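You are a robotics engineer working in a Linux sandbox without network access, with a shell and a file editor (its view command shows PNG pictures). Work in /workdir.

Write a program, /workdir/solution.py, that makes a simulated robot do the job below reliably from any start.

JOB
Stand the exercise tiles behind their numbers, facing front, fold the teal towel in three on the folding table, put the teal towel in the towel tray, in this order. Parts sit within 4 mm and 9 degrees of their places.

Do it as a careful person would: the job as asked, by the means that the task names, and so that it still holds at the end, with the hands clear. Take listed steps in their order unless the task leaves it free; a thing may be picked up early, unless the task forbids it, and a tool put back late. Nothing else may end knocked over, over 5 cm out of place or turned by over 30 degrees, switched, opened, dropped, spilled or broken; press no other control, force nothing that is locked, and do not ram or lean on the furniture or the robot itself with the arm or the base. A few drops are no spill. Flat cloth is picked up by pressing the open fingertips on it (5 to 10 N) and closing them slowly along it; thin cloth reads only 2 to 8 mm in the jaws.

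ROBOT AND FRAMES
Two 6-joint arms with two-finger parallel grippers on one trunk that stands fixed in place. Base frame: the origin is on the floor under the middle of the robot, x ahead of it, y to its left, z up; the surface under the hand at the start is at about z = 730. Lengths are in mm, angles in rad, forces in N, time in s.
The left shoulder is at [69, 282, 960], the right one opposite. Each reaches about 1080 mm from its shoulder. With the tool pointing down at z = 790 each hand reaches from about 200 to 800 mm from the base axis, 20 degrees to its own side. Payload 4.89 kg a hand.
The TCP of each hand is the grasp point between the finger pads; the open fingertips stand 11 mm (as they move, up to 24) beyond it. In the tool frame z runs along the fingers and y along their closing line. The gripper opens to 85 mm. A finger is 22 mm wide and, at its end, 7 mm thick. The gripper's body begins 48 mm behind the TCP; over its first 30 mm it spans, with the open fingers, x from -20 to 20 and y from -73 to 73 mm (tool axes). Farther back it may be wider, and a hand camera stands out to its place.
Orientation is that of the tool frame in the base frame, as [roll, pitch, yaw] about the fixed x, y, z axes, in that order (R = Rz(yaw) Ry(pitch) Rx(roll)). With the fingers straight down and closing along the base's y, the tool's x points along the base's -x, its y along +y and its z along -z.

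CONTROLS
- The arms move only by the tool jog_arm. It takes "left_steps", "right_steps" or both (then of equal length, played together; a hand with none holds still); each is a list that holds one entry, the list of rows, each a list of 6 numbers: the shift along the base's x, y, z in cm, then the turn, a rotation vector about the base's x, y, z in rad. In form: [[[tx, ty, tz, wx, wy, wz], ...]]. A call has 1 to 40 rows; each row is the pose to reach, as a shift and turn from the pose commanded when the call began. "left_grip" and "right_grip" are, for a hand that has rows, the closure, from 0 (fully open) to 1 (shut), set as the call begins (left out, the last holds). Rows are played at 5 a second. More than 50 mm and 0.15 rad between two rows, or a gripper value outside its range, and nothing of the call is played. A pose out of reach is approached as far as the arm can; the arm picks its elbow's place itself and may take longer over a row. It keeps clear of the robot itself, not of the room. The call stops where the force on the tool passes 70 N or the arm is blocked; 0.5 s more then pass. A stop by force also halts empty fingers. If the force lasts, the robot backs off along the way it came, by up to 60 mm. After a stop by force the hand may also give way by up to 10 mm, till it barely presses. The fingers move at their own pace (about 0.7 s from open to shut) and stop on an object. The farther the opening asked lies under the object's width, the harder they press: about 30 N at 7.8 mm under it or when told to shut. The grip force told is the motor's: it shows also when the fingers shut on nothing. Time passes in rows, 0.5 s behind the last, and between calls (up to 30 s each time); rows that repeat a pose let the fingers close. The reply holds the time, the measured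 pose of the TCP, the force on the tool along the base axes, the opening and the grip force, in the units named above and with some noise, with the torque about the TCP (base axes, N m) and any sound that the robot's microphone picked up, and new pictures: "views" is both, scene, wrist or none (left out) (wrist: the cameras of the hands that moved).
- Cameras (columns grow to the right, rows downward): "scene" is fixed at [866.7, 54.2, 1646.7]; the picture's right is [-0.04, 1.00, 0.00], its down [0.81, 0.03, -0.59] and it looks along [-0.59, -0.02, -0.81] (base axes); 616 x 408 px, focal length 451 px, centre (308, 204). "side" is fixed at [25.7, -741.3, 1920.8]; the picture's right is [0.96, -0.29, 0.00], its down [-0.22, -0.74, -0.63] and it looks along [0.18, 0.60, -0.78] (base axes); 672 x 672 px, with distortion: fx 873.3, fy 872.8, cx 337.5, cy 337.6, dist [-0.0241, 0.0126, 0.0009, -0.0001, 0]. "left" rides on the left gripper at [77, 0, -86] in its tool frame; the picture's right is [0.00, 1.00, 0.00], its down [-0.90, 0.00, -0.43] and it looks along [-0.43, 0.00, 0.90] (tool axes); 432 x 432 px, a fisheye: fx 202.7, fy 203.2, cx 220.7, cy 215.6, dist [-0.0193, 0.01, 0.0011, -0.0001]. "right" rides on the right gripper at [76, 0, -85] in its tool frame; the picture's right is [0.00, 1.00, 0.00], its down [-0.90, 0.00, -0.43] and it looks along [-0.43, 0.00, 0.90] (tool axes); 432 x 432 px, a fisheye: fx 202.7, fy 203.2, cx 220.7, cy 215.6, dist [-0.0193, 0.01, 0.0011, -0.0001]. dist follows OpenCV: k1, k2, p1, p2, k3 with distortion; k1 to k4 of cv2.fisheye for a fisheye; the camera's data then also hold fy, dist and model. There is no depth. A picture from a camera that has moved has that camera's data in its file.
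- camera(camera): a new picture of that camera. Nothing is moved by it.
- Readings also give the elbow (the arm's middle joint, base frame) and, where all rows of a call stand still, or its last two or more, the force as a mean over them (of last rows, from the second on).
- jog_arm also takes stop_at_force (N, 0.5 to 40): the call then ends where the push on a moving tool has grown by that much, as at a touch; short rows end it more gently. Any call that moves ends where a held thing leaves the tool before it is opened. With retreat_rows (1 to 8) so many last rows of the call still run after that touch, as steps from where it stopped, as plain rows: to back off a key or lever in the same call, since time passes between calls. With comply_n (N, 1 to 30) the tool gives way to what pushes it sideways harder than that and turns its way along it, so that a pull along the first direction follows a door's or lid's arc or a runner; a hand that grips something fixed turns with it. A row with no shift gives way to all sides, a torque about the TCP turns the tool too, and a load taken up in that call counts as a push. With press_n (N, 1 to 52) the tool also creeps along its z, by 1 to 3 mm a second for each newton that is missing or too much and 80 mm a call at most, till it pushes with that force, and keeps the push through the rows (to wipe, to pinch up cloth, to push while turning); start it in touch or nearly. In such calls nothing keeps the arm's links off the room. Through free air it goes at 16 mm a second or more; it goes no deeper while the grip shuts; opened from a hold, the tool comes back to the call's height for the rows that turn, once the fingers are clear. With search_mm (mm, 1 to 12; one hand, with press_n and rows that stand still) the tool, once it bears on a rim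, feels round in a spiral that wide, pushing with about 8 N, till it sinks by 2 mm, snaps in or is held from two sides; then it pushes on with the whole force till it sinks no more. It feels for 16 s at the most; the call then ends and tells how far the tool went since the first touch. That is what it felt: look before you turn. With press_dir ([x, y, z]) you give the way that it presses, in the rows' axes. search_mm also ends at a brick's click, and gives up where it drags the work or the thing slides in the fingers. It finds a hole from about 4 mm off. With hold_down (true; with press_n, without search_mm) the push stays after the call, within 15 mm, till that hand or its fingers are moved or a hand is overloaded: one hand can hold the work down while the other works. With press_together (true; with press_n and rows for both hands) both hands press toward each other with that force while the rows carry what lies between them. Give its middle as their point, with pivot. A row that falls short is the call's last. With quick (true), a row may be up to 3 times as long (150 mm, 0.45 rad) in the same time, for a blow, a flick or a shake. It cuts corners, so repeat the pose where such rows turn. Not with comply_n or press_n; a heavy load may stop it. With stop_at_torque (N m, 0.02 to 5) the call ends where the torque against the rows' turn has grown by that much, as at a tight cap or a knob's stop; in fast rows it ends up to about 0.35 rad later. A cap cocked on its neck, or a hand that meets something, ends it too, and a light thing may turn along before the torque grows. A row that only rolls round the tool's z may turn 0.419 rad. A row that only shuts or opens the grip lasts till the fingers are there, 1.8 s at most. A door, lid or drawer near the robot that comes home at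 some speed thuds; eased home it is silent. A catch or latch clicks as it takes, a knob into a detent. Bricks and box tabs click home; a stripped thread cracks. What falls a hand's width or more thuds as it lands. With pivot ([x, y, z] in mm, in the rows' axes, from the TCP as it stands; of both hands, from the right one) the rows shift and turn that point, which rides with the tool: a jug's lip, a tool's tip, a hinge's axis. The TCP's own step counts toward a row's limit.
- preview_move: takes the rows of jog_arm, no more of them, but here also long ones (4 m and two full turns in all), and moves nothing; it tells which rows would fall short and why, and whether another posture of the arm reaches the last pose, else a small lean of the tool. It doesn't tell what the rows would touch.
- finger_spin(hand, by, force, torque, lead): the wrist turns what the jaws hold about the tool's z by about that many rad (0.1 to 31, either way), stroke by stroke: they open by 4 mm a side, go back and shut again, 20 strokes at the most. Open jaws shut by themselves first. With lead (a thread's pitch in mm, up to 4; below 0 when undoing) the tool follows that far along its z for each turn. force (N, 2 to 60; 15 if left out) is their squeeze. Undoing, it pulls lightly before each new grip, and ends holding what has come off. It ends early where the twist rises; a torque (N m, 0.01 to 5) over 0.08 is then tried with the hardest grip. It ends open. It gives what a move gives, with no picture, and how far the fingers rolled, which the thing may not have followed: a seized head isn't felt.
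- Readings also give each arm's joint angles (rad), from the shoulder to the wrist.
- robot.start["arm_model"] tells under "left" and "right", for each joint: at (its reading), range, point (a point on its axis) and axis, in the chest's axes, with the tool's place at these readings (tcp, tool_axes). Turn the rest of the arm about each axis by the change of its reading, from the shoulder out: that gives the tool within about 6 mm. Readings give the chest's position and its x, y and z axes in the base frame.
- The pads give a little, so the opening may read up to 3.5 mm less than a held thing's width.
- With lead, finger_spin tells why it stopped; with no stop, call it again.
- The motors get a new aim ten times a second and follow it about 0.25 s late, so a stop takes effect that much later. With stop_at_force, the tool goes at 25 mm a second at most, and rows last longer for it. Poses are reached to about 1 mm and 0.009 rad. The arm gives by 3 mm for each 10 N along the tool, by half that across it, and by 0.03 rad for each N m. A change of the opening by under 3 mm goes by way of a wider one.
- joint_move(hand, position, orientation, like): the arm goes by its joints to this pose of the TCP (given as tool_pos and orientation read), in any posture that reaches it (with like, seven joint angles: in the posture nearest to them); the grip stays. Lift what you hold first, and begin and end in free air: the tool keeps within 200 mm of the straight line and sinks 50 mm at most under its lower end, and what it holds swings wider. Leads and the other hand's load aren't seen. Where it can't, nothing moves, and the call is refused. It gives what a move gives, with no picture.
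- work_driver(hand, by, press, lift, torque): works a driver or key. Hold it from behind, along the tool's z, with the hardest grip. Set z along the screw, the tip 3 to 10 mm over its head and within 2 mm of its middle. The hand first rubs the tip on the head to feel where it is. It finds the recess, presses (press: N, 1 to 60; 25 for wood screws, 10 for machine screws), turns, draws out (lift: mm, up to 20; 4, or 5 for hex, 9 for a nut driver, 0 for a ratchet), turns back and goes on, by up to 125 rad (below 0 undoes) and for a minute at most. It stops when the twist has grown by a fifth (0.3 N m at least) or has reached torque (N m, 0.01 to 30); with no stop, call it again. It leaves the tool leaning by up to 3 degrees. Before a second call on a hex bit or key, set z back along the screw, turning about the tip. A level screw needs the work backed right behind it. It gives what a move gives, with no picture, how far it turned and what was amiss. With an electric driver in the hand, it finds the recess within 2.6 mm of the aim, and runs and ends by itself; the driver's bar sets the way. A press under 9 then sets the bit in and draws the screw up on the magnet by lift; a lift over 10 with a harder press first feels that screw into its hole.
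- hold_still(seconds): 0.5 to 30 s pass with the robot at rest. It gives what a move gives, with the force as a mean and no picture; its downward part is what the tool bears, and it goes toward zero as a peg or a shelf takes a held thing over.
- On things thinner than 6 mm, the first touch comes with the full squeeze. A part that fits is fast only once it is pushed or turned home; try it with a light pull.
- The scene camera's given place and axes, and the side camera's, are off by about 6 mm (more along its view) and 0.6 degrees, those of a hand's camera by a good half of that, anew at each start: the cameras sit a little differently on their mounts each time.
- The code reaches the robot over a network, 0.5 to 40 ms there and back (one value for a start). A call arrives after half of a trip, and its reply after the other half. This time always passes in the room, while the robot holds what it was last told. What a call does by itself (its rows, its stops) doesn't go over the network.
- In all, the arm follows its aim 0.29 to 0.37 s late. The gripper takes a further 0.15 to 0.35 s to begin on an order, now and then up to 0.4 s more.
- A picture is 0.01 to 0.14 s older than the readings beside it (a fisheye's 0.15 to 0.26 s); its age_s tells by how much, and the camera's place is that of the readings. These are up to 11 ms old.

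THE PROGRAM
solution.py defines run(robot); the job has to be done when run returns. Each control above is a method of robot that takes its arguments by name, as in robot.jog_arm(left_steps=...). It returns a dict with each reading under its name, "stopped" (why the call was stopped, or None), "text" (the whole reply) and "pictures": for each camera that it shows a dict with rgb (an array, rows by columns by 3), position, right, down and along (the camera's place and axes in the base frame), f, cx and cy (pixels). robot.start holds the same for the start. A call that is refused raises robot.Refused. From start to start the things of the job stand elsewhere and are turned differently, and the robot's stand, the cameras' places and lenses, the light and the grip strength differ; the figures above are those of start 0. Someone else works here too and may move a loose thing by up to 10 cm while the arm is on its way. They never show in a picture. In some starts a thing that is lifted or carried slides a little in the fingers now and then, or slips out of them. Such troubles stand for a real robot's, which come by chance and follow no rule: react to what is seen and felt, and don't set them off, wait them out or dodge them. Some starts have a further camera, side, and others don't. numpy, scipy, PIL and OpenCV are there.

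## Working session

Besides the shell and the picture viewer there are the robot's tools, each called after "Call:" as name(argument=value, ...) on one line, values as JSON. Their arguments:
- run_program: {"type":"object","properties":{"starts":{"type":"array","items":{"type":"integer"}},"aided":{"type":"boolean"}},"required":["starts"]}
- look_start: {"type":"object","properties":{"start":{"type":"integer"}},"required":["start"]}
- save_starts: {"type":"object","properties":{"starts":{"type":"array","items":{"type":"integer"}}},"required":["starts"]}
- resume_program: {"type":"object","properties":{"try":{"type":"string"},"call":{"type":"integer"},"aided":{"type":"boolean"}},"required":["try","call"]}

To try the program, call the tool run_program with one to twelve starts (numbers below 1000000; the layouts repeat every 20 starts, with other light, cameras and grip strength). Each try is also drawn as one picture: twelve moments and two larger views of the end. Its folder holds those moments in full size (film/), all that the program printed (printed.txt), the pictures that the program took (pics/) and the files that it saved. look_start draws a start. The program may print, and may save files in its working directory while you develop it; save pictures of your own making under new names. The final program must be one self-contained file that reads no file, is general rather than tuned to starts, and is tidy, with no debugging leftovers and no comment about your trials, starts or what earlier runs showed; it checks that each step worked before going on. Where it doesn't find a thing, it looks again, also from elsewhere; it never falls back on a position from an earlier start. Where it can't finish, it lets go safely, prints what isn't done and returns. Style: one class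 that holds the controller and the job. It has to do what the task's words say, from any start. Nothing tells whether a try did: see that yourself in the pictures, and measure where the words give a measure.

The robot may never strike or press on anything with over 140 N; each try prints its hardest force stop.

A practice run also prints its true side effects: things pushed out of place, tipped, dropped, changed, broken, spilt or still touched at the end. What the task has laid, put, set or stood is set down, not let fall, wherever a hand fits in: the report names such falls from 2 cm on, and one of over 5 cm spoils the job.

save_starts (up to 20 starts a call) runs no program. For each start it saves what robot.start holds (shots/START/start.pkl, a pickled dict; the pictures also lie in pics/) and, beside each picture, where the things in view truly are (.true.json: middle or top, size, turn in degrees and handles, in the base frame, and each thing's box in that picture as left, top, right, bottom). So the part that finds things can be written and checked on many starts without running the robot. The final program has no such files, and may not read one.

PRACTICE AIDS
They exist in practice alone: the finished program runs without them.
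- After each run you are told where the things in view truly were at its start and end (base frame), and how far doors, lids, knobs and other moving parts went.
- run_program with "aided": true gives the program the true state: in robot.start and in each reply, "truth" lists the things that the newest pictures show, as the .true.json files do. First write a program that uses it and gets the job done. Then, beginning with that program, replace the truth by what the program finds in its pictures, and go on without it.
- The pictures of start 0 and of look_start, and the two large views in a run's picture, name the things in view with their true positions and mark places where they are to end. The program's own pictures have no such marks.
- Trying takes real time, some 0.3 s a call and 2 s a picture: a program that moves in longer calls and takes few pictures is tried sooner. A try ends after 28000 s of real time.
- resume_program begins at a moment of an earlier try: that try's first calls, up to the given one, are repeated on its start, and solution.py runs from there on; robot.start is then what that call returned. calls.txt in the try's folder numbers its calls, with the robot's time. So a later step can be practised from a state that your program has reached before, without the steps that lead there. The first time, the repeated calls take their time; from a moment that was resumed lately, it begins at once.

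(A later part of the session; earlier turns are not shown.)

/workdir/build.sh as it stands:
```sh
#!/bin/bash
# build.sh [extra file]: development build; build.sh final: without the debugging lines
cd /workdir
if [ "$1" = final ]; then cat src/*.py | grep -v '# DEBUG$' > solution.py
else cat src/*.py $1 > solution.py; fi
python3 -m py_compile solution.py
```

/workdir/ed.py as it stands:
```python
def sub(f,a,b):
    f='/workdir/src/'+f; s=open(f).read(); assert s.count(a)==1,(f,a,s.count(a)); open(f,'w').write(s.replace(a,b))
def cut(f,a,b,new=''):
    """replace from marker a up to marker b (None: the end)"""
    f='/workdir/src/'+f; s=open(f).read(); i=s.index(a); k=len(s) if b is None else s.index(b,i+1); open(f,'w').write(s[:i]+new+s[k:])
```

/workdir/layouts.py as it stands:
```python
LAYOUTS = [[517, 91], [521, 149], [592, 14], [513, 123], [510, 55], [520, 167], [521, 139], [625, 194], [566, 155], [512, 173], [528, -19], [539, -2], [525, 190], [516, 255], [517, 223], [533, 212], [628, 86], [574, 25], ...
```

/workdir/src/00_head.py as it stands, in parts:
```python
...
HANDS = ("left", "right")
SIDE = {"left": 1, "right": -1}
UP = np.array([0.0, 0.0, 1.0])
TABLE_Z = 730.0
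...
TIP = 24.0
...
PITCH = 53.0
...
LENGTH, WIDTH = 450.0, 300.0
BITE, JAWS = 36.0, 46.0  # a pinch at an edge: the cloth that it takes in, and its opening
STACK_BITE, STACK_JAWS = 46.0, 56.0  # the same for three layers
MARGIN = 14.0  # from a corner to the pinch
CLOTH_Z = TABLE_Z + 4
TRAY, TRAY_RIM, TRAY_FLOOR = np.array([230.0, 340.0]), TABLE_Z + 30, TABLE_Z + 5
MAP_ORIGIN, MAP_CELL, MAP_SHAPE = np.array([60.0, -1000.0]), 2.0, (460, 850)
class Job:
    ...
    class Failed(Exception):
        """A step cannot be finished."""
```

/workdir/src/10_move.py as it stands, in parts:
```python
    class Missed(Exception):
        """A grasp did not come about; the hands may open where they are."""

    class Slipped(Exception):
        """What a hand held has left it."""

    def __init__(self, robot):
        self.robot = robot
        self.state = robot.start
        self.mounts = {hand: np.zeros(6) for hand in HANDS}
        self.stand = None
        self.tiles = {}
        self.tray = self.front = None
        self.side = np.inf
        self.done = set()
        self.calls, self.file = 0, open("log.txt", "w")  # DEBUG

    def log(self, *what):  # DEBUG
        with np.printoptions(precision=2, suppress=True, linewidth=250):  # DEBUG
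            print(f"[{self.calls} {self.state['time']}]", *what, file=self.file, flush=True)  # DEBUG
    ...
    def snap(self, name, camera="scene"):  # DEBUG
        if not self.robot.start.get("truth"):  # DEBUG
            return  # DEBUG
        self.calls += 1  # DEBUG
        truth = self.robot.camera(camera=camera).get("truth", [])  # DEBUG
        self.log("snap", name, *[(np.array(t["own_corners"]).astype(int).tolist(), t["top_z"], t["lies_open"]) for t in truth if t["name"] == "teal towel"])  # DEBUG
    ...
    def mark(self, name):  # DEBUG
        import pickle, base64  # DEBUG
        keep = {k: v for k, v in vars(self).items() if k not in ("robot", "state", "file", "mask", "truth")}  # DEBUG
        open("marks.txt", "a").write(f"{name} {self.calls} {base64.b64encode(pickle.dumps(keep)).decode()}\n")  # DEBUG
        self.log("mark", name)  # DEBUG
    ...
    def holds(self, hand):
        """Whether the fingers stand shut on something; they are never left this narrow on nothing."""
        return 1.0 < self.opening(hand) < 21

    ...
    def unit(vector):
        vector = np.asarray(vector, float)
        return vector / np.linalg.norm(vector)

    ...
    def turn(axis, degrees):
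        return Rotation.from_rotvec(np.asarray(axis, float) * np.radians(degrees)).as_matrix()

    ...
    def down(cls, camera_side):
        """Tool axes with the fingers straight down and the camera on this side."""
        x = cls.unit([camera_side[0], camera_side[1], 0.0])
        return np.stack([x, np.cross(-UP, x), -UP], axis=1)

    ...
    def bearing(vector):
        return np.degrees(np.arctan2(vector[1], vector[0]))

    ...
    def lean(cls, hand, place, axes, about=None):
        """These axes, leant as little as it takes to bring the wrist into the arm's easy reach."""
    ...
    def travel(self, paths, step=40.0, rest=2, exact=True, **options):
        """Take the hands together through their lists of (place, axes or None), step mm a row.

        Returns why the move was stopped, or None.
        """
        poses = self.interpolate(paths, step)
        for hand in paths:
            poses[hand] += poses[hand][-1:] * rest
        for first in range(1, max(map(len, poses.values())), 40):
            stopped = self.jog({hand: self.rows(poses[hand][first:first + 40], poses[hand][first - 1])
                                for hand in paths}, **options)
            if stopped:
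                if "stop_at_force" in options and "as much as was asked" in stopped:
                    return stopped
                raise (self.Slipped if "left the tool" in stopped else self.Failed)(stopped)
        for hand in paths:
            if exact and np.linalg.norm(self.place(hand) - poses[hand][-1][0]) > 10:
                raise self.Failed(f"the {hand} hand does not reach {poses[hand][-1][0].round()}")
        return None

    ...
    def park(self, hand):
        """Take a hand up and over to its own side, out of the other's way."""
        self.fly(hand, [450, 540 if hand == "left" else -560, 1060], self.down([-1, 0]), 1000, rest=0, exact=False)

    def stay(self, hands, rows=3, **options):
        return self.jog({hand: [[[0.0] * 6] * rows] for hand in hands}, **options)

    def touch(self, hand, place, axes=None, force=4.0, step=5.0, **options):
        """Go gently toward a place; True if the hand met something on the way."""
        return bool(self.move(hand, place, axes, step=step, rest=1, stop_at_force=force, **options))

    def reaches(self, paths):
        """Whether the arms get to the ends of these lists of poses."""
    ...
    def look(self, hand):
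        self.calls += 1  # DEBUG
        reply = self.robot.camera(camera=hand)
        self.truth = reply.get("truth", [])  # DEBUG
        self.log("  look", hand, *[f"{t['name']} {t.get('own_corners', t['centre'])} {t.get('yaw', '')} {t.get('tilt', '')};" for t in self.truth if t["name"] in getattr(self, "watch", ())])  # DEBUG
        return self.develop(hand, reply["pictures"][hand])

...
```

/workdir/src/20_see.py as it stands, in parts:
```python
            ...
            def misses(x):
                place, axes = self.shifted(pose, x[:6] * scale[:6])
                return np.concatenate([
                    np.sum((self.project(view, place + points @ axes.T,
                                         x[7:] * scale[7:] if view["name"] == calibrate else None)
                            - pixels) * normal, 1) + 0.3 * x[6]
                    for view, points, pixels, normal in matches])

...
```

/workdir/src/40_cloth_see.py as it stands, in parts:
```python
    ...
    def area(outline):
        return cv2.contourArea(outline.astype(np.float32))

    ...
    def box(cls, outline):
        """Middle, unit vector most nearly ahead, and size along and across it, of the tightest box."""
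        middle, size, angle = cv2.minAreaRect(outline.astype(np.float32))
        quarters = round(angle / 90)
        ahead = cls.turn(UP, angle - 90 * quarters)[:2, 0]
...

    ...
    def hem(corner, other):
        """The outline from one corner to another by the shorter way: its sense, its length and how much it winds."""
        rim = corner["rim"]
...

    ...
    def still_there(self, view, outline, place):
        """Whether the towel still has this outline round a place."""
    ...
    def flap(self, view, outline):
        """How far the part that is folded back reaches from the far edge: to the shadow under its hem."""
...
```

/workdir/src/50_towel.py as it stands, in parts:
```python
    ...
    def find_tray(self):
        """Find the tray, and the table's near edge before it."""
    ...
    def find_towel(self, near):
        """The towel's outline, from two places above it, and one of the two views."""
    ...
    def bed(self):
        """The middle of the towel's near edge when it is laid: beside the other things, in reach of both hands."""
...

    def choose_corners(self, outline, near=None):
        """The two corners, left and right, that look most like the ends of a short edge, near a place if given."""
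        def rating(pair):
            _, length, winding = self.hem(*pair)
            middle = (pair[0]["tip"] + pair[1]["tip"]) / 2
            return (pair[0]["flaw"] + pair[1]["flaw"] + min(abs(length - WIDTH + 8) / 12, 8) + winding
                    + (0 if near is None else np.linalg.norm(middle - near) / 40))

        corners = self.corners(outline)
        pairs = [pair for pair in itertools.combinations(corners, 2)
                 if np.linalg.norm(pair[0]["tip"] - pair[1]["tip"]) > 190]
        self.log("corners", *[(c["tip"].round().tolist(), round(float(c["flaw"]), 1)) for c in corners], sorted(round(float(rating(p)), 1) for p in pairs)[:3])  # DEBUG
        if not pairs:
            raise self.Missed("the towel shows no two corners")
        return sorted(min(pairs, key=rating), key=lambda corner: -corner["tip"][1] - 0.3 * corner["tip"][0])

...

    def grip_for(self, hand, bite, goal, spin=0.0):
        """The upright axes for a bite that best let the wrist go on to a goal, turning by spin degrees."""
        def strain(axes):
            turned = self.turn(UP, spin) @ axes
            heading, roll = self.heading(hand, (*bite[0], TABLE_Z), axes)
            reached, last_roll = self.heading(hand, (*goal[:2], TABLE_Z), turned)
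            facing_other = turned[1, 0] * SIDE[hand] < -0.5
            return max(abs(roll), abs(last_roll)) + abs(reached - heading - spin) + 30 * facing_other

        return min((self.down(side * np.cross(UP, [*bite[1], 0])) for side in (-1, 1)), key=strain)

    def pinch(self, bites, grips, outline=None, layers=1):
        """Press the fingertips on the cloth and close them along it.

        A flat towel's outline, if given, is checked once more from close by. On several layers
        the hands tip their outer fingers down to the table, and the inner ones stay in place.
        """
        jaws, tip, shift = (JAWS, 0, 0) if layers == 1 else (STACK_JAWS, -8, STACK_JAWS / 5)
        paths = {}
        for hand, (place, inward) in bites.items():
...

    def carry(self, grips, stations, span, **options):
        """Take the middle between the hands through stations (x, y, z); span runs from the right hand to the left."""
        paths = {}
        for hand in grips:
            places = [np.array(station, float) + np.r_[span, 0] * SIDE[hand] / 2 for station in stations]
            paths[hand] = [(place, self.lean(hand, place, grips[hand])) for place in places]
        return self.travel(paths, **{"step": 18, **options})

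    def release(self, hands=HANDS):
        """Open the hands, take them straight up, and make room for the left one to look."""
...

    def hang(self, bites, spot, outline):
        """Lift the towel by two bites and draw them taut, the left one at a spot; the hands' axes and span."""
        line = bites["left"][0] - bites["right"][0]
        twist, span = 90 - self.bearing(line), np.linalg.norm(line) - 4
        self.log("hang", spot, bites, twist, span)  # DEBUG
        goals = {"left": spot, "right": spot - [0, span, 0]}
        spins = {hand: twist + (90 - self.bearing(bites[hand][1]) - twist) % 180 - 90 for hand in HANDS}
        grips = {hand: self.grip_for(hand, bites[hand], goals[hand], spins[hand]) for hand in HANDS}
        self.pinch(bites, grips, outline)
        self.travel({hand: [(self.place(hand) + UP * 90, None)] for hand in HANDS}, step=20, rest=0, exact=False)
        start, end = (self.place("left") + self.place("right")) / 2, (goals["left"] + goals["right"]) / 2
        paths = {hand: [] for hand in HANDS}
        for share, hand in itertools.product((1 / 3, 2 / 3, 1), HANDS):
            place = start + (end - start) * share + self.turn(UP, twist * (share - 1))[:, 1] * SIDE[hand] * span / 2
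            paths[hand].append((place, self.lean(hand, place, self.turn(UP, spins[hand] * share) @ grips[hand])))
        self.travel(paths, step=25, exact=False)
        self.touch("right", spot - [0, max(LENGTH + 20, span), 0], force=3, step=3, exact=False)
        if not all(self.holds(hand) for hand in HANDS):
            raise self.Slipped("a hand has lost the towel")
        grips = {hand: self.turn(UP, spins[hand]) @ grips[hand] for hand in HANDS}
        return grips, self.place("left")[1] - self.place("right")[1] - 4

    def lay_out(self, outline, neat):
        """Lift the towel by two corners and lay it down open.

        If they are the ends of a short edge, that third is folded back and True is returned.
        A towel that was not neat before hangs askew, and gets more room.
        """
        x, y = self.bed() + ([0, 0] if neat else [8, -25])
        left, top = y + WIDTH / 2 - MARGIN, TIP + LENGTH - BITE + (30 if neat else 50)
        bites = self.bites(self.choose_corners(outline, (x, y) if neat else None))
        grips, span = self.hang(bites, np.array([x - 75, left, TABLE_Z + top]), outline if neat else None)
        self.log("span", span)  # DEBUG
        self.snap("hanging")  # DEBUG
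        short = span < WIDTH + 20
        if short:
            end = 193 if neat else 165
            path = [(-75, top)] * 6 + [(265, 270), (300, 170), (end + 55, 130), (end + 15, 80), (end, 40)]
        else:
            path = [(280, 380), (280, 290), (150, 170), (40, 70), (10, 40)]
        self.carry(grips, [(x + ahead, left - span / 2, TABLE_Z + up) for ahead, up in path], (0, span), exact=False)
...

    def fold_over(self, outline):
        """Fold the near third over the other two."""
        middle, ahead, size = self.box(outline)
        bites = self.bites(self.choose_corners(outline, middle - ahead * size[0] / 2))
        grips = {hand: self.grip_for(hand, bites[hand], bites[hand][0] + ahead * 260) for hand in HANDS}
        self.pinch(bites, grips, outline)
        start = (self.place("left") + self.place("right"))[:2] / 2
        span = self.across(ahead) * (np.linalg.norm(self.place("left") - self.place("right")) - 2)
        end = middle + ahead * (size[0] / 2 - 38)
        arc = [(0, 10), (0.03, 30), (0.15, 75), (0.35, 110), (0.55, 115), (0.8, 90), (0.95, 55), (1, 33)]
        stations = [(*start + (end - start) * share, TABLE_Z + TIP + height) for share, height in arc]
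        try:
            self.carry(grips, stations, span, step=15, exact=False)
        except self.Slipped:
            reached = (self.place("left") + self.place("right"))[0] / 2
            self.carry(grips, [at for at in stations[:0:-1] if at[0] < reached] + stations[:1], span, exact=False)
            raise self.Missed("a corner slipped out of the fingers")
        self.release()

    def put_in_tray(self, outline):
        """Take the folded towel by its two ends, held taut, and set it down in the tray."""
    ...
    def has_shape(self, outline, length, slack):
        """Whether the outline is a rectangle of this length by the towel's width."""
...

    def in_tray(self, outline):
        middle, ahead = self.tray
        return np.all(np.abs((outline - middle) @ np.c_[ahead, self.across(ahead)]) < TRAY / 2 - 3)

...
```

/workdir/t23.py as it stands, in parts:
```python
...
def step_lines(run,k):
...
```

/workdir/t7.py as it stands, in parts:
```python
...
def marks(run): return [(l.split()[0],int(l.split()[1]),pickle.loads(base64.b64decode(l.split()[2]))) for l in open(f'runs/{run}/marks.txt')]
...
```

```bash
cd /workdir && cat > /tmp/ed1.py <<'E'
from ed import *
F='50_towel.py'
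sub('10_move.py','''    class Slipped(Exception):''','''    class Unreachable(Missed):
        """A grasp was not tried, as there is no room for it."""

    class Slipped(Exception):''')
sub('10_move.py','''    class Missed(Exception):''','''    class Blocked(Failed):
        """A move was stopped or fell short."""

    class Missed(Exception):''')
sub('10_move.py','''        self.side = np.inf
''','''        self.side = np.inf
        self.misses = []
''')
sub('10_move.py','''else self.Failed)(stopped)''','''else self.Blocked)(stopped)''')
sub('10_move.py','''raise self.Failed(f"the {hand} hand does not reach''','''raise self.Blocked(f"the {hand} hand does not reach''')
sub('00_head.py','''TRAY, TRAY_RIM''','''HEAP, OPENED, ONE_FOLD, FOLDED = range(4)
FREE_DEPTH, FREE_WIDTH = 465.0, 690.0  # the clear part of the table, from its near edge and from the tray
TRAY, TRAY_RIM''')
sub('00_head.py','''MARGIN = 14.0''','''SHORT_SPAN = WIDTH + 20  # hands that get farther apart hold more than a short edge
MARGIN = 14.0''')
cut(F,'    def choose_corners','    def grip_for','''    def corner_pairs(self, outline, near=None):
        """Pairs of corners, left and right; first those most like the ends of a short edge, near a place if given."""
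        def rating(pair):
            _, length, winding = self.hem(*pair)
            middle, line = (pair[0]["tip"] + pair[1]["tip"]) / 2, pair[0]["tip"] - pair[1]["tip"]
            return (pair[0]["flaw"] + pair[1]["flaw"] + min(abs(length - WIDTH + 8) / 12, 8) + winding
                    + (line @ [0.3, 1] < 0) + (0 if near is None else np.linalg.norm(middle - near) / 40))

        corners = self.corners(outline)
        pairs = [(left, right) for left, right in itertools.permutations(corners, 2)
                 if np.linalg.norm(left["tip"] - right["tip"]) > 190 and self.unit(left["tip"] - right["tip"])[1] > -0.4]
        self.log("corners", *[(c["tip"].round().tolist(), round(float(c["flaw"]), 1)) for c in corners], sorted(round(float(rating(p)), 1) for p in pairs)[:3])  # DEBUG
        return sorted(pairs, key=rating)

    def bite(self, corner, edge):
        """Where to pinch one of a corner's two edges, short of the table's own, and the way into the cloth there."""
        along, across = corner["edges"][edge], corner["edges"][1 - edge]
        inward = self.unit(across - along * (across @ along))
        place = corner["tip"] + along * MARGIN + inward * (BITE - JAWS / 2)
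        overhang = self.front + 14 + abs(inward[0]) * JAWS / 2 - place[0]
        return place + along * np.clip(overhang / max(along[0], 0.3), 0, 90), inward

    def bites(self, pair):
        """For each hand, its bite on the edge between two corners."""
        return {hand: self.bite(corner, self.hem(corner, other)[0])
                for hand, corner, other in zip(HANDS, pair, pair[::-1])}

    def past_rim(self, points):
        """How far outside the tray's rim these points lie."""
        middle, ahead = self.tray
        return np.max(np.abs((points - middle) @ np.c_[ahead, self.across(ahead)]) - TRAY / 2, axis=1)

    def has_room(self, place, inward):
        """Whether a hand can pinch here: clear of all other things, and not where it has twice got no cloth."""
        fingers, body = (place + np.outer([-half, 0, half], inward) for half in (JAWS / 2, 60))
        along, back = ((body - self.stand[0][:2]) @ self.stand[1][:2, :2]).T
        return ((np.all(self.past_rim(fingers) > 20) or np.all(self.past_rim(fingers) < -28))
                and not np.any((np.abs(along) < 3.5 * PITCH + 25) & (back > -50))
                and self.front + 8 < fingers[:, 0].min() and body[:, 0].max() + 20 < self.front + FREE_DEPTH
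                and fingers[:, 1].min() > self.tray[0][1] - TRAY[1] / 2 - FREE_WIDTH
                and sum(np.linalg.norm(place - miss) < 18 for miss in self.misses) < 2)

''')
cut(F,'    def pinch','    def carry','''    def pinch(self, bites, grips, outline, layers=1, onward=None):
        """Press the fingertips on the cloth and close them along it, if the towel still has this outline.

        On several layers the hands tip their outer fingers down to the table, and the inner
        ones stay in place. Poses that the hands are to go on to have to be in reach as well.
        """
        jaws, tip, shift = (JAWS, 0, 0) if layers == 1 else (STACK_JAWS, -8, STACK_JAWS / 5)
        paths = {}
        for hand, (place, inward) in bites.items():
            middle, inward = np.array([*place, TABLE_Z + TIP]), np.r_[inward, 0]
            axes = self.lean(hand, middle, self.turn(np.cross(UP, inward), tip) @ grips[hand], inward)
            paths[hand] = [(middle + UP * height, axes) for height in (190, 70, 10)]
        if not all(self.has_room(*bite) for bite in bites.values()): self.log("no room")  # DEBUG
        if not (all(self.has_room(*bite) for bite in bites.values()) and self.reaches(paths)
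                and (onward is None or self.reaches({hand: paths[hand] + onward[hand] for hand in bites}))):
            raise self.Unreachable("the towel lies out of the hands' reach")
        self.misses += [place for place, _ in bites.values()]
        self.travel({hand: path[:1] for hand, path in paths.items()}, rest=0, opening=jaws, exact=False)
        self.travel({hand: path[1:2] for hand, path in paths.items()}, rest=3, exact=False)
        if any(np.linalg.norm(self.place(hand) - path[1][0]) > 10 for hand, path in paths.items()):
            raise self.Missed("the hands do not get to the towel")
        if "left" in bites and not self.still_there(self.look("left"), outline, bites["left"][0]):
            raise self.Missed("the towel has moved")
        self.travel({hand: path[2:] for hand, path in paths.items()}, step=6, stop_at_force=10, exact=False)
        if any(self.place(hand)[2] > path[2][0][2] + 35 for hand, path in paths.items()):
            raise self.Missed("something is in the hands' way")
        press = dict(press_n=7, press_dir=[0, 0, -1])
        self.stay(bites, 10, **press)
        for opening in (jaws / 2, 0):
            self.travel({hand: [(self.place(hand) + np.r_[bites[hand][1], 0] * shift, None)] for hand in bites},
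                        step=6, opening=opening, exact=False, **press)
        self.snap("pinched")  # DEBUG
        self.misses[-len(bites):] = [place for hand, (place, _) in bites.items() if not self.holds(hand)]
        if not all(self.holds(hand) for hand in bites):
            raise self.Missed("the fingers got no cloth")

''')
cut(F,'    def hang','    def fold_over','''    def hang(self, bites, spot, outline):
        """Lift the towel by two bites and draw them taut, the left one at a spot; the hands' axes and span.

        A long span is drawn out farther ahead, where the arms have room for it.
        """
        line, ahead = bites["left"][0] - bites["right"][0], np.array([180.0, 0, 0])
        twist, span = -self.bearing([line[1], -line[0]]), np.linalg.norm(line) - 4
        self.log("hang", spot, bites, twist, span)  # DEBUG
        start = np.r_[bites["right"][0] + line / 2, TABLE_Z + TIP + 90]
        end = spot - [0, span / 2, 0] + ahead * (span > SHORT_SPAN)
        grips, hung, paths = {}, {}, {}
        for hand, bite in bites.items():
            spin, arm = twist + (90 - self.bearing(bite[1]) - twist) % 180 - 90, np.array([0, SIDE[hand] * span / 2, 0])
            grips[hand], paths[hand] = self.grip_for(hand, bite, end + arm, spin), []
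            for share in (0, 1 / 3, 2 / 3, 1):
                place = start + (end - start) * share + self.turn(UP, twist * (share - 1)) @ arm
                hung[hand] = self.turn(UP, spin * share) @ grips[hand]
                paths[hand].append((place, self.lean(hand, place, hung[hand])))
        self.pinch(bites, grips, outline, onward=paths)
        self.travel({hand: [(self.place(hand) + UP * 90, None)] for hand in HANDS}, step=20, rest=0, exact=False)
        self.travel({hand: path[1:] for hand, path in paths.items()}, step=25, exact=False)
        if span > SHORT_SPAN or not self.touch("right", spot - [0, SHORT_SPAN + 5, 0], force=3, step=3, exact=False):
            span = max(span, SHORT_SPAN)
            self.carry(hung, [spot + ahead - [0, span / 2, 0]], (0, span), step=25, exact=False)
            self.touch("right", spot + ahead - [0, max(LENGTH + 20, span), 0], force=3, step=3, exact=False)
        if not all(self.holds(hand) for hand in HANDS):
            raise self.Slipped("a hand has lost the towel")
        return hung, self.place("left")[1] - self.place("right")[1] - 4

    def lay_out(self, outline, neat):
        """Lift the towel by two corners and lay it down open; the stage that this should bring it to.

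        If they are the ends of a short edge, that third is folded back. A towel that was
        not neat before hangs askew, and gets more room.
        """
        x, y = self.bed() + ([0, 0] if neat else [8, -25])
        left, top = y + WIDTH / 2 - MARGIN, TIP + LENGTH - BITE + (30 if neat else 50)
        for pair in self.corner_pairs(outline, (x, y) if neat else None)[:6]:
            with contextlib.suppress(self.Unreachable):
                grips, span = self.hang(self.bites(pair), np.array([x - 75, left, TABLE_Z + top]), outline)
                break
        else:
            return self.fetch(outline)
        self.log("span", span)  # DEBUG
        self.snap("hanging")  # DEBUG
        if span < SHORT_SPAN - 5:
            end, stage = (193, ONE_FOLD) if neat else (165, OPENED)
            path = [(-75, top)] * 6 + [(265, 270), (300, 170), (end + 55, 130), (end + 15, 80), (end, 40)]
        else:
            path, stage = [(250, 400), (250, 290), (120, 170), (15, 70), (-15, 40)], HEAP
        self.carry(grips, [(x + ahead, left - span / 2, TABLE_Z + up) for ahead, up in path], (0, span), exact=False)
        self.release()
        return stage

    def draw_out(self, hand):
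        """Lay down a towel that hangs from one hand, drawn out along the clear part of the table."""
        x, y = self.bed()
        self.park("left" if hand == "right" else "right")
        if hand == "right":
            end = max(y - 330, self.tray[0][1] - TRAY[1] / 2 - FREE_WIDTH + 70)
            path = [(x + 80, end + 480, 600), (x + 80, end + 480, 560), (x + 80, end, 40)]
        else:
            path = [(x + 190, y + 20, 560), (x + 190, y + 20, 440), (x - 40, y + 90, 40)]
        path.insert(0, (*self.place(hand)[:2], max(self.place(hand)[2] - TABLE_Z, 560)))
        self.carry({hand: self.down([-1, 0])}, np.add(path, UP * TABLE_Z), (0, 0), step=25, exact=False)
        self.release([hand])

    def fetch(self, outline):
        """Lift the towel with one hand, by a corner if it can, so that it falls open, and lay it down."""
        corners = sorted(self.corners(outline), key=lambda corner: corner["flaw"])
        bites = [self.bite(corner, edge) for corner in corners if corner["flaw"] < 6 for edge in (0, 1)]
        middle = outline.mean(0)
        bites += [(place, np.array([0.0, 1.0])) for place in [middle, *(middle + outline[::len(outline) // 8]) / 2]
                  if cv2.pointPolygonTest(outline.astype(np.float32), place.tolist(), True) > JAWS / 2]
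        for hand, other in (HANDS[::-1], HANDS):
            self.park(other)
            for bite in bites:
                self.log("fetch", hand, bite)  # DEBUG
                with contextlib.suppress(self.Unreachable):
                    self.pinch({hand: bite}, {hand: self.grip_for(hand, bite, bite[0])}, outline)
                    self.draw_out(hand)
                    return HEAP
        raise self.Failed("the towel lies out of the hands' reach")

''')
sub(F,'''self.choose_corners(outline, middle - ahead * size[0] / 2))''','''self.corner_pairs(outline, middle - ahead * size[0] / 2)[0])''')
sub(F,'''            raise self.Missed("a corner slipped out of the fingers")
        self.release()
''','''            raise self.Missed("a corner slipped out of the fingers")
        self.release()
        return FOLDED
''')
cut(F,'    def in_tray',None,'''    def stage_seen(self, aim, outline, view, slack):
        """How far the towel has got: to the stage that the last move aimed at, or to an earlier one."""
        if aim == FOLDED:
            return FOLDED if self.has_shape(outline, LENGTH / 3 + 5, slack + 6) else HEAP
        if (aim == ONE_FOLD and self.has_shape(outline, LENGTH * 2 / 3 + 8, slack)
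                and self.box(outline)[2][0] + self.flap(view, outline) > LENGTH + 5 - slack):
            return ONE_FOLD
        return OPENED if aim != HEAP and self.area(outline) > 0.52 * LENGTH * WIDTH else HEAP

    def stow_towel(self):
        """Fold the towel and put it in the tray, looking after each move at what it has brought about.

        A towel that gets no further, or lies unfolded on the tray, is shaken out from one hand.
        """
        self.find_tray()
        stage, effort, slack, expected = HEAP, 0, 8, self.bed() + [30, 100]
        for attempt in range(40):
            outline, view = self.find_towel(expected)
            stage, expected = self.stage_seen(stage, outline, view, slack), self.bed() + [WIDTH / 2, 0]
            self.o = outline; self.mark(f"step{attempt}")  # DEBUG
            self.log("STEP", attempt, "stage", stage, "effort", effort, "slack", slack)  # DEBUG
            self.done.discard("fold")
            if stage == FOLDED:
                self.done.add("fold")
                self.find_tray()
                if np.all(self.past_rim(outline) < -3):
                    return
            roomy = stage != HEAP or self.area(outline) > 0.52 * LENGTH * WIDTH
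            effort += 1 if roomy else 2
            try:
                if effort > 6 + 3 * stage + 2 * roomy or (stage != FOLDED and np.any(self.past_rim(outline) < -10)):
                    stage, effort = self.fetch(outline), 0
                elif stage == FOLDED:
                    self.put_in_tray(outline)
                    expected = self.tray[0]
                elif stage == ONE_FOLD:
                    stage = self.fold_over(outline)
                else:
                    stage, slack = self.lay_out(outline, neat=stage == OPENED), min(slack + 1.5 * stage, 20)
            except self.Missed as trouble:
                self.log("missed", trouble)  # DEBUG
                self.release()
            except (self.Slipped, self.Blocked) as trouble:
                self.log("slipped", trouble)  # DEBUG
                self.let_down()
                stage = HEAP
        raise self.Failed("the towel does not come to lie as it should")

    def let_down(self):
        """Lay down what is left in the hands, from one of them."""
        for hand, other in (HANDS[::-1], HANDS):
            if self.holds(hand):
                self.stay([other], 4, opening=34)
                with contextlib.suppress(self.Slipped):
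                    return self.draw_out(hand)
        return self.release()
''')
E
PYTHONPATH=. python3 /tmp/ed1.py && cat layouts.py plans.py inj.py > /tmp/x.py && ./build.sh /tmp/x.py && grep -n "in_tray(\|choose_corners" src/*.py; cat > t25.py <<'E'
# has_room on the bites of the normal runs
from t23 import *
bad=0;n=0
for d in sorted(glob.glob('runs/02[56]_*')+glob.glob('runs/034_*')):
    r=d.split('/')[1]
    for name,call,K in marks(r):
        j=job(); vars(j).update(K); j.misses=[]; j.log=lambda *a:None; j.front=j.tray[0][0]-154 if j.tray[0][0]-j.front>170 else j.front
        for l in step_lines(r,name[4:]):
            if '] hang' in l:
                for m in re.finditer(r"'(left|right)': \(array\(\[(.*?)\]\), array\(\[(.*?)\]\)",l):
                    p=np.array(m.group(2).split(','),float); w=np.array(m.group(3).split(','),float); n+=1
                    if not j.has_room(p,w): print(r,name,m.group(1),p,w,j.front,j.tray[0],j.stand[0])
print(n)
E
python3 t25.py
```

```text
src/50_towel.py:253:    def put_in_tray(self, outline):
src/50_towel.py:318:                    self.put_in_tray(outline)
034_start244 step0 right [ 192.84 -241.76] [ 0.73 -0.68] 192.0 [346.  75.] [513.93  54.92 756.18]
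034_start244 step1 right [ 192.75 -241.74] [ 0.74 -0.68] 192.0 [346.  75.] [513.93  54.92 756.18]
034_start244 step2 right [ 192.39 -241.78] [ 0.75 -0.66] 192.0 [346.  75.] [513.93  54.92 756.18]
124
```

```bash
cd /workdir && python3 - <<'E'
from ed import *
sub('50_towel.py','''        self.misses[-len(bites):] = [place for hand, (place, _) in bites.items() if not self.holds(hand)]
        if not all(self.holds(hand) for hand in bites):
            raise self.Missed("the fingers got no cloth")
''','''        if not all(self.holds(hand) for hand in bites):
            self.misses[-len(bites):] = [place for hand, (place, _) in bites.items() if not self.holds(hand)]
            raise self.Missed("the fingers got no cloth")
        self.misses = []
''')
E
cat > plans.py <<'E'
PLANS = {0: ("hang", 2, 0.5, ["left"], True), 1: ("hang", 2, 0.95, ["right"], True), 3: ("hang", 5, 0.95, ["left"], False),
         4: ("lay_out", 3, 0.5, ["right"], True), 5: ("fold_over", 1, 0.5, ["left"], True), 6: ("fold_over", 1, 0.4, ["right"], False),
         10: ("hang", 5, 0.9, ["right"], True), 9: ("put_in_tray", 2, 0.5, ["right"], True), 12: ("hang", 2, 0.95, ["left", "right"], True),
         13: ("hang", 5, 0.95, ["left", "right"], True), 2: ("hang", 2, 0.7, ["left"], True), 18: ("hang", 2, 0.6, ["right"], False)}
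E
cat layouts.py plans.py inj.py > /tmp/x.py && ./build.sh /tmp/x.py
```

```text
(no output)
```

Call:
run_program(starts=[1,3,4,5,6,9,13,18], aided=true)

```text
start 1: the program ran to its end; ended at 1704 s after 820 calls; force stops 0; side effects: none; picture: runs/035_start1/film.png
truly, at the start (base frame, mm): exercise stand middle [521.0, 149.0, 743.0], turned -94.0 degrees; exercise tile middle [617.0, 86.0, 777.0], turned -89.0 degrees; exercise tile middle [620.0, -20.0, 777.0], turned -89.0 degrees; exercise tile middle [612.0, 298.0, 777.0], turned -89.0 degrees; exercise tile middle [618.0, 33.0, 777.0], turned -89.0 degrees; exercise tile middle [613.0, 245.0, 777.0], turned -89.0 degrees; exercise tile middle [616.0, 139.0, 777.0], turned -89.0 degrees; exercise tile middle [614.0, 192.0, 777.0], turned -89.0 degrees; teal towel middle [351.0, -201.0, 750.0], its own corners [[349.0, -227.0, 733.0], [418.0, -303.0, 737.0], [436.0, -81.0, 743.0], [172.0, -141.0, 733.0]], 33% lying open; folding table top [585.0, -345.0, 730.0], turned -90.0 degrees; towel tray top [345.0, 175.0, 735.0], turned -90.0 degrees; tile holder middle [612.0, 139.0, 743.0], turned -89.0 degrees; thumb nut middle [637.0, 455.0, 737.0], turned -90.0 degrees; thumb nut middle [583.0, 455.0, 737.0], turned -90.0 degrees; press cap middle [688.0, 455.0, 738.0], turned -90.0 degrees; thumb nut middle [529.0, 455.0, 737.0], turned -90.0 degrees
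truly, at the end (base frame, mm): exercise stand middle [521.0, 149.0, 743.0], turned -94.0 degrees; exercise tile middle [617.0, 86.0, 777.0], turned -89.0 degrees; exercise tile middle [620.0, -20.0, 777.0], turned -89.0 degrees; exercise tile middle [612.0, 298.0, 777.0], turned -89.0 degrees; exercise tile middle [618.0, 33.0, 777.0], turned -89.0 degrees; exercise tile middle [613.0, 245.0, 777.0], turned -89.0 degrees; exercise tile middle [616.0, 139.0, 777.0], turned -89.0 degrees; exercise tile middle [614.0, 192.0, 777.0], turned -89.0 degrees; teal towel middle [503.0, -284.0, 735.0], its own corners [[471.0, -141.0, 740.0], [470.0, -430.0, 740.0], [337.0, -433.0, 733.0], [340.0, -138.0, 739.0]], 66% lying open; folding table top [585.0, -345.0, 730.0], turned -90.0 degrees; towel tray top [345.0, 175.0, 735.0], turned -90.0 degrees; thumb nut middle [475.0, 455.0, 737.0], turned -90.0 degrees; thumb nut middle [529.0, 455.0, 737.0], turned -90.0 degrees; keeper strip middle [600.0, 514.0, 746.0], turned -90.0 degrees; keeper strip middle [600.0, 562.0, 746.0], turned -90.0 degrees; keeper strip middle [600.0, 610.0, 746.0], turned -90.0 degrees
Stopped: the towel does not come to lie as it should.
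Not done: fold the towel in three; put the towel in the tray.

start 3: the program ran to its end; ended at 431 s after 199 calls; force stops 0; side effects: none; picture: runs/035_start3/film.png
truly, at the start (base frame, mm): exercise stand middle [513.0, 123.0, 743.0], turned -89.0 degrees; exercise tile middle [632.0, 87.0, 777.0], turned -88.0 degrees; exercise tile middle [635.0, -19.0, 777.0], turned -88.0 degrees; exercise tile middle [625.0, 298.0, 777.0], turned -88.0 degrees; exercise tile middle [633.0, 34.0, 777.0], turned -88.0 degrees; exercise tile middle [626.0, 245.0, 777.0], turned -88.0 degrees; exercise tile middle [630.0, 140.0, 777.0], turned -88.0 degrees; exercise tile middle [628.0, 193.0, 777.0], turned -88.0 degrees; teal towel middle [351.0, -201.0, 750.0], its own corners [[349.0, -227.0, 733.0], [418.0, -302.0, 737.0], [436.0, -81.0, 743.0], [172.0, -141.0, 733.0]], 33% lying open; folding table top [585.0, -345.0, 730.0], turned -90.0 degrees; towel tray top [345.0, 175.0, 735.0], turned -90.0 degrees; tile holder middle [626.0, 139.0, 743.0], turned -88.0 degrees; purple shorts middle [800.0, -357.0, 768.0], its own corners (two of the hem, then the upper outer ends) [[756.0, -343.0, 736.0], [756.0, -473.0, 736.0], [860.0, -479.0, 741.0], [896.0, -333.0, 737.0]], the middle of its top edge [816.0, -433.0, 736.0], 18% lying open; thumb nut middle [637.0, 455.0, 737.0], turned -90.0 degrees; thumb nut middle [583.0, 455.0, 737.0], turned -90.0 degrees; press cap middle [688.0, 455.0, 738.0], turned -90.0 degrees
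truly, at the end (base frame, mm): exercise stand middle [513.0, 123.0, 743.0], turned -89.0 degrees; exercise tile middle [632.0, 87.0, 777.0], turned -88.0 degrees; exercise tile middle [635.0, -19.0, 777.0], turned -88.0 degrees; exercise tile middle [625.0, 298.0, 777.0], turned -88.0 degrees; exercise tile middle [633.0, 34.0, 777.0], turned -88.0 degrees; exercise tile middle [626.0, 245.0, 777.0], turned -88.0 degrees; exercise tile middle [630.0, 140.0, 777.0], turned -88.0 degrees; exercise tile middle [628.0, 193.0, 777.0], turned -88.0 degrees; teal towel middle [352.0, 173.0, 744.0], its own corners [[286.0, 29.0, 747.0], [288.0, 317.0, 745.0], [428.0, 320.0, 752.0], [432.0, 28.0, 746.0]], 34% lying open; folding table top [585.0, -345.0, 730.0], turned -90.0 degrees; towel tray top [345.0, 175.0, 735.0], turned -90.0 degrees; thumb nut middle [475.0, 455.0, 737.0], turned -90.0 degrees; thumb nut middle [529.0, 455.0, 737.0], turned -90.0 degrees; keeper strip middle [600.0, 562.0, 746.0], turned -90.0 degrees; keeper strip middle [600.0, 514.0, 746.0], turned -90.0 degrees; keeper strip middle [600.0, 610.0, 746.0], turned -90.0 degrees
The job is done.

start 4: the program ran to its end; ended at 880 s after 418 calls; force stops 0; side effects: none; picture: runs/035_start4/film.png
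truly, at the start (base frame, mm): exercise stand middle [510.0, 55.0, 743.0], turned -88.0 degrees; exercise tile middle [613.0, 21.0, 777.0], turned -91.0 degrees; exercise tile middle [611.0, -85.0, 777.0], turned -91.0 degrees; exercise tile middle [619.0, 233.0, 777.0], turned -91.0 degrees; exercise tile middle [612.0, -32.0, 777.0], turned -91.0 degrees; exercise tile middle [617.0, 180.0, 777.0], turned -91.0 degrees; exercise tile middle [615.0, 74.0, 777.0], turned -91.0 degrees; exercise tile middle [616.0, 127.0, 777.0], turned -91.0 degrees; teal towel middle [351.0, -301.0, 750.0], its own corners [[349.0, -327.0, 733.0], [418.0, -403.0, 737.0], [436.0, -181.0, 743.0], [172.0, -241.0, 733.0]], 33% lying open; folding table top [585.0, -445.0, 730.0], turned -90.0 degrees; towel tray top [345.0, 75.0, 735.0], turned -90.0 degrees; tile holder middle [611.0, 74.0, 743.0], turned -91.0 degrees; thumb nut middle [529.0, 355.0, 737.0], turned -90.0 degrees; towel tray middle [345.0, 75.0, 745.0], turned -90.0 degrees; thumb nut middle [583.0, 355.0, 737.0], turned -90.0 degrees; purple shorts middle [790.0, -457.0, 768.0], its own corners (two of the hem, then the upper outer ends) [[745.0, -444.0, 736.0], [747.0, -575.0, 736.0], [851.0, -579.0, 741.0], [885.0, -433.0, 737.0]], the middle of its top edge [806.0, -534.0, 736.0], 18% lying open
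truly, at the end (base frame, mm): exercise stand middle [510.0, 55.0, 743.0], turned -88.0 degrees; exercise tile middle [613.0, 21.0, 777.0], turned -91.0 degrees; exercise tile middle [611.0, -85.0, 777.0], turned -91.0 degrees; exercise tile middle [619.0, 233.0, 777.0], turned -91.0 degrees; exercise tile middle [612.0, -32.0, 777.0], turned -91.0 degrees; exercise tile middle [617.0, 180.0, 777.0], turned -91.0 degrees; exercise tile middle [615.0, 74.0, 777.0], turned -91.0 degrees; exercise tile middle [616.0, 127.0, 777.0], turned -91.0 degrees; teal towel middle [350.0, 74.0, 744.0], its own corners [[428.0, 220.0, 748.0], [429.0, -74.0, 762.0], [286.0, -68.0, 747.0], [285.0, 218.0, 746.0]], 34% lying open; folding table top [585.0, -445.0, 730.0], turned -90.0 degrees; towel tray top [345.0, 75.0, 735.0], turned -90.0 degrees; side rail middle [600.0, 555.0, 747.0], turned -90.0 degrees; keeper strip middle [600.0, 510.0, 746.0], turned -90.0 degrees; side rail middle [600.0, 605.0, 747.0], turned -90.0 degrees; keeper strip middle [600.0, 462.0, 746.0], turned -90.0 degrees; strip rest middle [600.0, 462.0, 736.0], turned -90.0 degrees
The job is done.

start 5: the program ran to its end; ended at 488 s after 228 calls; force stops 0; side effects: none; picture: runs/035_start5/film.png
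truly, at the start (base frame, mm): exercise stand middle [520.0, 167.0, 743.0], turned -91.0 degrees; exercise tile middle [600.0, 117.0, 777.0], turned -90.0 degrees; exercise tile middle [601.0, 11.0, 777.0], turned -90.0 degrees; exercise tile middle [599.0, 329.0, 777.0], turned -90.0 degrees; exercise tile middle [601.0, 64.0, 777.0], turned -90.0 degrees; exercise tile middle [599.0, 276.0, 777.0], turned -90.0 degrees; exercise tile middle [600.0, 170.0, 777.0], turned -90.0 degrees; exercise tile middle [600.0, 223.0, 777.0], turned -90.0 degrees; teal towel middle [351.0, -201.0, 750.0], its own corners [[349.0, -227.0, 733.0], [418.0, -303.0, 737.0], [436.0, -81.0, 743.0], [172.0, -141.0, 733.0]], 33% lying open; folding table top [585.0, -345.0, 730.0], turned -90.0 degrees; towel tray top [345.0, 175.0, 735.0], turned -90.0 degrees; tile holder middle [596.0, 170.0, 743.0], turned -90.0 degrees; wash basket middle [823.0, -269.0, 772.0], turned -88.0 degrees; towel tray middle [345.0, 175.0, 745.0], turned -90.0 degrees; purple shorts middle [822.0, -399.0, 768.0], its own corners (two of the hem, then the upper outer ends) [[776.0, -390.0, 736.0], [790.0, -520.0, 736.0], [895.0, -514.0, 741.0], [914.0, -365.0, 737.0]], the middle of its top edge [845.0, -473.0, 736.0], 18% lying open; thumb nut middle [529.0, 455.0, 737.0], turned -90.0 degrees
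truly, at the end (base frame, mm): exercise stand middle [520.0, 167.0, 743.0], turned -91.0 degrees; exercise tile middle [600.0, 117.0, 777.0], turned -90.0 degrees; exercise tile middle [601.0, 11.0, 777.0], turned -90.0 degrees; exercise tile middle [599.0, 329.0, 777.0], turned -90.0 degrees; exercise tile middle [601.0, 64.0, 777.0], turned -90.0 degrees; exercise tile middle [599.0, 276.0, 777.0], turned -90.0 degrees; exercise tile middle [600.0, 170.0, 777.0], turned -90.0 degrees; exercise tile middle [600.0, 223.0, 777.0], turned -90.0 degrees; teal towel middle [354.0, 174.0, 744.0], its own corners [[288.0, 31.0, 748.0], [297.0, 318.0, 746.0], [424.0, 318.0, 750.0], [421.0, 27.0, 751.0]], 34% lying open; folding table top [585.0, -345.0, 730.0], turned -90.0 degrees; towel tray top [345.0, 175.0, 735.0], turned -90.0 degrees; thumb nut middle [475.0, 455.0, 737.0], turned -90.0 degrees; thumb nut middle [529.0, 455.0, 737.0], turned -90.0 degrees; keeper strip middle [600.0, 562.0, 746.0], turned -90.0 degrees; keeper strip middle [600.0, 514.0, 746.0], turned -90.0 degrees; keeper strip middle [600.0, 610.0, 746.0], turned -90.0 degrees
The job is done.

start 6: the program ran to its end; ended at 754 s after 359 calls; force stops 0; side effects: none; picture: runs/035_start6/film.png
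truly, at the start (base frame, mm): exercise stand middle [521.0, 139.0, 743.0], turned -87.0 degrees; exercise tile middle [623.0, 105.0, 777.0], turned -87.0 degrees; exercise tile middle [628.0, 0.0, 777.0], turned -87.0 degrees; exercise tile middle [613.0, 317.0, 777.0], turned -87.0 degrees; exercise tile middle [625.0, 53.0, 777.0], turned -87.0 degrees; exercise tile middle [616.0, 264.0, 777.0], turned -87.0 degrees; exercise tile middle [621.0, 158.0, 777.0], turned -87.0 degrees; exercise tile middle [618.0, 211.0, 777.0], turned -87.0 degrees; teal towel middle [351.0, -201.0, 750.0], its own corners [[349.0, -227.0, 733.0], [418.0, -303.0, 737.0], [436.0, -81.0, 743.0], [172.0, -141.0, 733.0]], 33% lying open; folding table top [585.0, -345.0, 730.0], turned -90.0 degrees; towel tray top [345.0, 175.0, 735.0], turned -90.0 degrees; tile holder middle [617.0, 158.0, 743.0], turned -87.0 degrees; thumb nut middle [583.0, 455.0, 737.0], turned -90.0 degrees; thumb nut middle [637.0, 455.0, 737.0], turned -90.0 degrees; thumb nut middle [529.0, 455.0, 737.0], turned -90.0 degrees; press cap middle [688.0, 455.0, 738.0], turned -90.0 degrees
truly, at the end (base frame, mm): exercise stand middle [521.0, 139.0, 743.0], turned -87.0 degrees; exercise tile middle [623.0, 105.0, 777.0], turned -87.0 degrees; exercise tile middle [628.0, 0.0, 777.0], turned -87.0 degrees; exercise tile middle [613.0, 317.0, 777.0], turned -87.0 degrees; exercise tile middle [625.0, 53.0, 777.0], turned -87.0 degrees; exercise tile middle [616.0, 264.0, 777.0], turned -87.0 degrees; exercise tile middle [621.0, 158.0, 777.0], turned -87.0 degrees; exercise tile middle [618.0, 211.0, 777.0], turned -87.0 degrees; teal towel middle [346.0, 178.0, 744.0], its own corners [[417.0, 34.0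, 750.0], [423.0, 322.0, 755.0], [280.0, 319.0, 745.0], [284.0, 33.0, 745.0]], 33% lying open; folding table top [585.0, -345.0, 730.0], turned -90.0 degrees; towel tray top [345.0, 175.0, 735.0], turned -90.0 degrees; thumb nut middle [475.0, 455.0, 737.0], turned -90.0 degrees; thumb nut middle [529.0, 455.0, 737.0], turned -90.0 degrees; keeper strip middle [600.0, 562.0, 746.0], turned -90.0 degrees; keeper strip middle [600.0, 514.0, 746.0], turned -90.0 degrees; keeper strip middle [600.0, 610.0, 746.0], turned -90.0 degrees
The job is done.

start 9: the program ran to its end; ended at 749 s after 355 calls; force stops 0; side effects: none; picture: runs/035_start9/film.png
truly, at the start (base frame, mm): exercise stand middle [512.0, 173.0, 743.0], turned -89.0 degrees; exercise tile middle [606.0, 220.0, 777.0], turned -94.0 degrees; exercise tile middle [598.0, 114.0, 777.0], turned -94.0 degrees; exercise tile middle [622.0, 432.0, 777.0], turned -94.0 degrees; exercise tile middle [602.0, 167.0, 777.0], turned -94.0 degrees; exercise tile middle [618.0, 379.0, 777.0], turned -94.0 degrees; exercise tile middle [610.0, 273.0, 777.0], turned -94.0 degrees; exercise tile middle [614.0, 326.0, 777.0], turned -94.0 degrees; teal towel middle [351.0, -101.0, 750.0], its own corners [[349.0, -127.0, 733.0], [418.0, -203.0, 737.0], [436.0, 19.0, 743.0], [172.0, -41.0, 733.0]], 33% lying open; folding table top [585.0, -245.0, 730.0], turned -90.0 degrees; towel tray top [345.0, 275.0, 735.0], turned -90.0 degrees; tile holder middle [606.0, 273.0, 743.0], turned -94.0 degrees; thumb nut middle [637.0, 555.0, 737.0], turned -90.0 degrees; press cap middle [688.0, 555.0, 738.0], turned -90.0 degrees; thumb nut middle [583.0, 555.0, 737.0], turned -90.0 degrees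; press cap middle [736.0, 555.0, 738.0], turned -90.0 degrees
truly, at the end (base frame, mm): exercise stand middle [512.0, 173.0, 743.0], turned -89.0 degrees; exercise tile middle [606.0, 220.0, 777.0], turned -94.0 degrees; exercise tile middle [598.0, 114.0, 777.0], turned -94.0 degrees; exercise tile middle [622.0, 432.0, 777.0], turned -94.0 degrees; exercise tile middle [602.0, 167.0, 777.0], turned -94.0 degrees; exercise tile middle [618.0, 379.0, 777.0], turned -94.0 degrees; exercise tile middle [610.0, 273.0, 777.0], turned -94.0 degrees; exercise tile middle [614.0, 326.0, 777.0], turned -94.0 degrees; teal towel middle [351.0, 278.0, 744.0], its own corners [[289.0, 426.0, 743.0], [288.0, 135.0, 747.0], [432.0, 138.0, 749.0], [426.0, 423.0, 767.0]], 35% lying open; folding table top [585.0, -245.0, 730.0], turned -90.0 degrees; towel tray top [345.0, 275.0, 735.0], turned -90.0 degrees; thumb nut middle [475.0, 555.0, 737.0], turned -90.0 degrees; thumb nut middle [529.0, 555.0, 737.0], turned -90.0 degrees; thumb nut middle [583.0, 555.0, 737.0], turned -90.0 degrees; keeper strip middle [600.0, 614.0, 746.0], turned -90.0 degrees; stopwatch middle [601.0, -630.0, 739.0], turned -82.0 degrees
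The job is done.

start 13: the program ran to its end; ended at 407 s after 193 calls; force stops 0; side effects: none; picture: runs/035_start13/film.png
truly, at the start (base frame, mm): exercise stand middle [516.0, 255.0, 743.0], turned -90.0 degrees; exercise tile middle [594.0, 175.0, 777.0], turned -91.0 degrees; exercise tile middle [592.0, 69.0, 777.0], turned -91.0 degrees; exercise tile middle [598.0, 387.0, 777.0], turned -91.0 degrees; exercise tile middle [593.0, 122.0, 777.0], turned -91.0 degrees; exercise tile middle [597.0, 334.0, 777.0], turned -91.0 degrees; exercise tile middle [595.0, 228.0, 777.0], turned -91.0 degrees; exercise tile middle [596.0, 281.0, 777.0], turned -91.0 degrees; teal towel middle [351.0, -101.0, 750.0], its own corners [[349.0, -127.0, 733.0], [418.0, -203.0, 737.0], [436.0, 19.0, 743.0], [172.0, -41.0, 733.0]], 33% lying open; folding table top [585.0, -245.0, 730.0], turned -90.0 degrees; towel tray top [345.0, 275.0, 735.0], turned -90.0 degrees; thumb nut middle [475.0, 555.0, 737.0], turned -90.0 degrees; thumb nut middle [529.0, 555.0, 737.0], turned -90.0 degrees; tile holder middle [591.0, 228.0, 743.0], turned -91.0 degrees; towel tray middle [345.0, 275.0, 745.0], turned -90.0 degrees; thumb nut middle [583.0, 555.0, 737.0], turned -90.0 degrees
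truly, at the end (base frame, mm): exercise stand middle [516.0, 255.0, 743.0], turned -90.0 degrees; exercise tile middle [594.0, 175.0, 777.0], turned -91.0 degrees; exercise tile middle [592.0, 69.0, 777.0], turned -91.0 degrees; exercise tile middle [598.0, 387.0, 777.0], turned -91.0 degrees; exercise tile middle [593.0, 122.0, 777.0], turned -91.0 degrees; exercise tile middle [597.0, 334.0, 777.0], turned -91.0 degrees; exercise tile middle [595.0, 228.0, 777.0], turned -91.0 degrees; exercise tile middle [596.0, 281.0, 777.0], turned -91.0 degrees; teal towel middle [352.0, 280.0, 744.0], its own corners [[291.0, 135.0, 747.0], [287.0, 424.0, 745.0], [428.0, 422.0, 751.0], [422.0, 130.0, 750.0]], 33% lying open; folding table top [585.0, -245.0, 730.0], turned -90.0 degrees; towel tray top [345.0, 275.0, 735.0], turned -90.0 degrees; thumb nut middle [475.0, 555.0, 737.0], turned -90.0 degrees; thumb nut middle [529.0, 555.0, 737.0], turned -90.0 degrees; thumb nut middle [583.0, 555.0, 737.0], turned -90.0 degrees; keeper strip middle [600.0, 614.0, 746.0], turned -90.0 degrees; stopwatch middle [601.0, -630.0, 739.0], turned -82.0 degrees
The job is done.

start 18: the program ran to its end; ended at 920 s after 407 calls; force stops 2, the hardest at 70 N; side effects: none; picture: runs/035_start18/film.png
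truly, at the start (base frame, mm): exercise stand middle [527.0, 274.0, 743.0], turned -93.0 degrees; exercise tile middle [620.0, 202.0, 777.0], turned -90.0 degrees; exercise tile middle [620.0, 96.0, 777.0], turned -90.0 degrees; exercise tile middle [620.0, 414.0, 777.0], turned -90.0 degrees; exercise tile middle [620.0, 149.0, 777.0], turned -90.0 degrees; exercise tile middle [620.0, 361.0, 777.0], turned -90.0 degrees; exercise tile middle [620.0, 255.0, 777.0], turned -90.0 degrees; exercise tile middle [620.0, 308.0, 777.0], turned -90.0 degrees; teal towel middle [351.0, -101.0, 750.0], its own corners [[349.0, -127.0, 733.0], [418.0, -203.0, 737.0], [436.0, 19.0, 743.0], [172.0, -41.0, 733.0]], 33% lying open; folding table top [585.0, -245.0, 730.0], turned -90.0 degrees; towel tray top [345.0, 275.0, 735.0], turned -90.0 degrees; tile holder middle [616.0, 255.0, 743.0], turned -90.0 degrees; thumb nut middle [529.0, 555.0, 737.0], turned -90.0 degrees; thumb nut middle [475.0, 555.0, 737.0], turned -90.0 degrees; thumb nut middle [583.0, 555.0, 737.0], turned -90.0 degrees; towel tray middle [345.0, 275.0, 745.0], turned -90.0 degrees
truly, at the end (base frame, mm): exercise stand middle [527.0, 274.0, 743.0], turned -93.0 degrees; exercise tile middle [620.0, 202.0, 777.0], turned -90.0 degrees; exercise tile middle [620.0, 96.0, 777.0], turned -90.0 degrees; exercise tile middle [620.0, 414.0, 777.0], turned -90.0 degrees; exercise tile middle [620.0, 149.0, 777.0], turned -90.0 degrees; exercise tile middle [620.0, 361.0, 777.0], turned -90.0 degrees; exercise tile middle [620.0, 255.0, 777.0], turned -90.0 degrees; exercise tile middle [620.0, 308.0, 777.0], turned -90.0 degrees; teal towel middle [347.0, 279.0, 745.0], its own corners [[425.0,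 133.0, 747.0], [426.0, 422.0, 752.0], [284.0, 426.0, 745.0], [294.0, 141.0, 743.0]], 33% lying open; folding table top [585.0, -245.0, 730.0], turned -90.0 degrees; towel tray top [345.0, 275.0, 735.0], turned -90.0 degrees; thumb nut middle [475.0, 555.0, 737.0], turned -90.0 degrees; thumb nut middle [529.0, 555.0, 737.0], turned -90.0 degrees; thumb nut middle [583.0, 555.0, 737.0], turned -90.0 degrees; keeper strip middle [600.0, 614.0, 746.0], turned -90.0 degrees; stopwatch middle [601.0, -630.0, 739.0], turned -82.0 degrees
The job is done.
```

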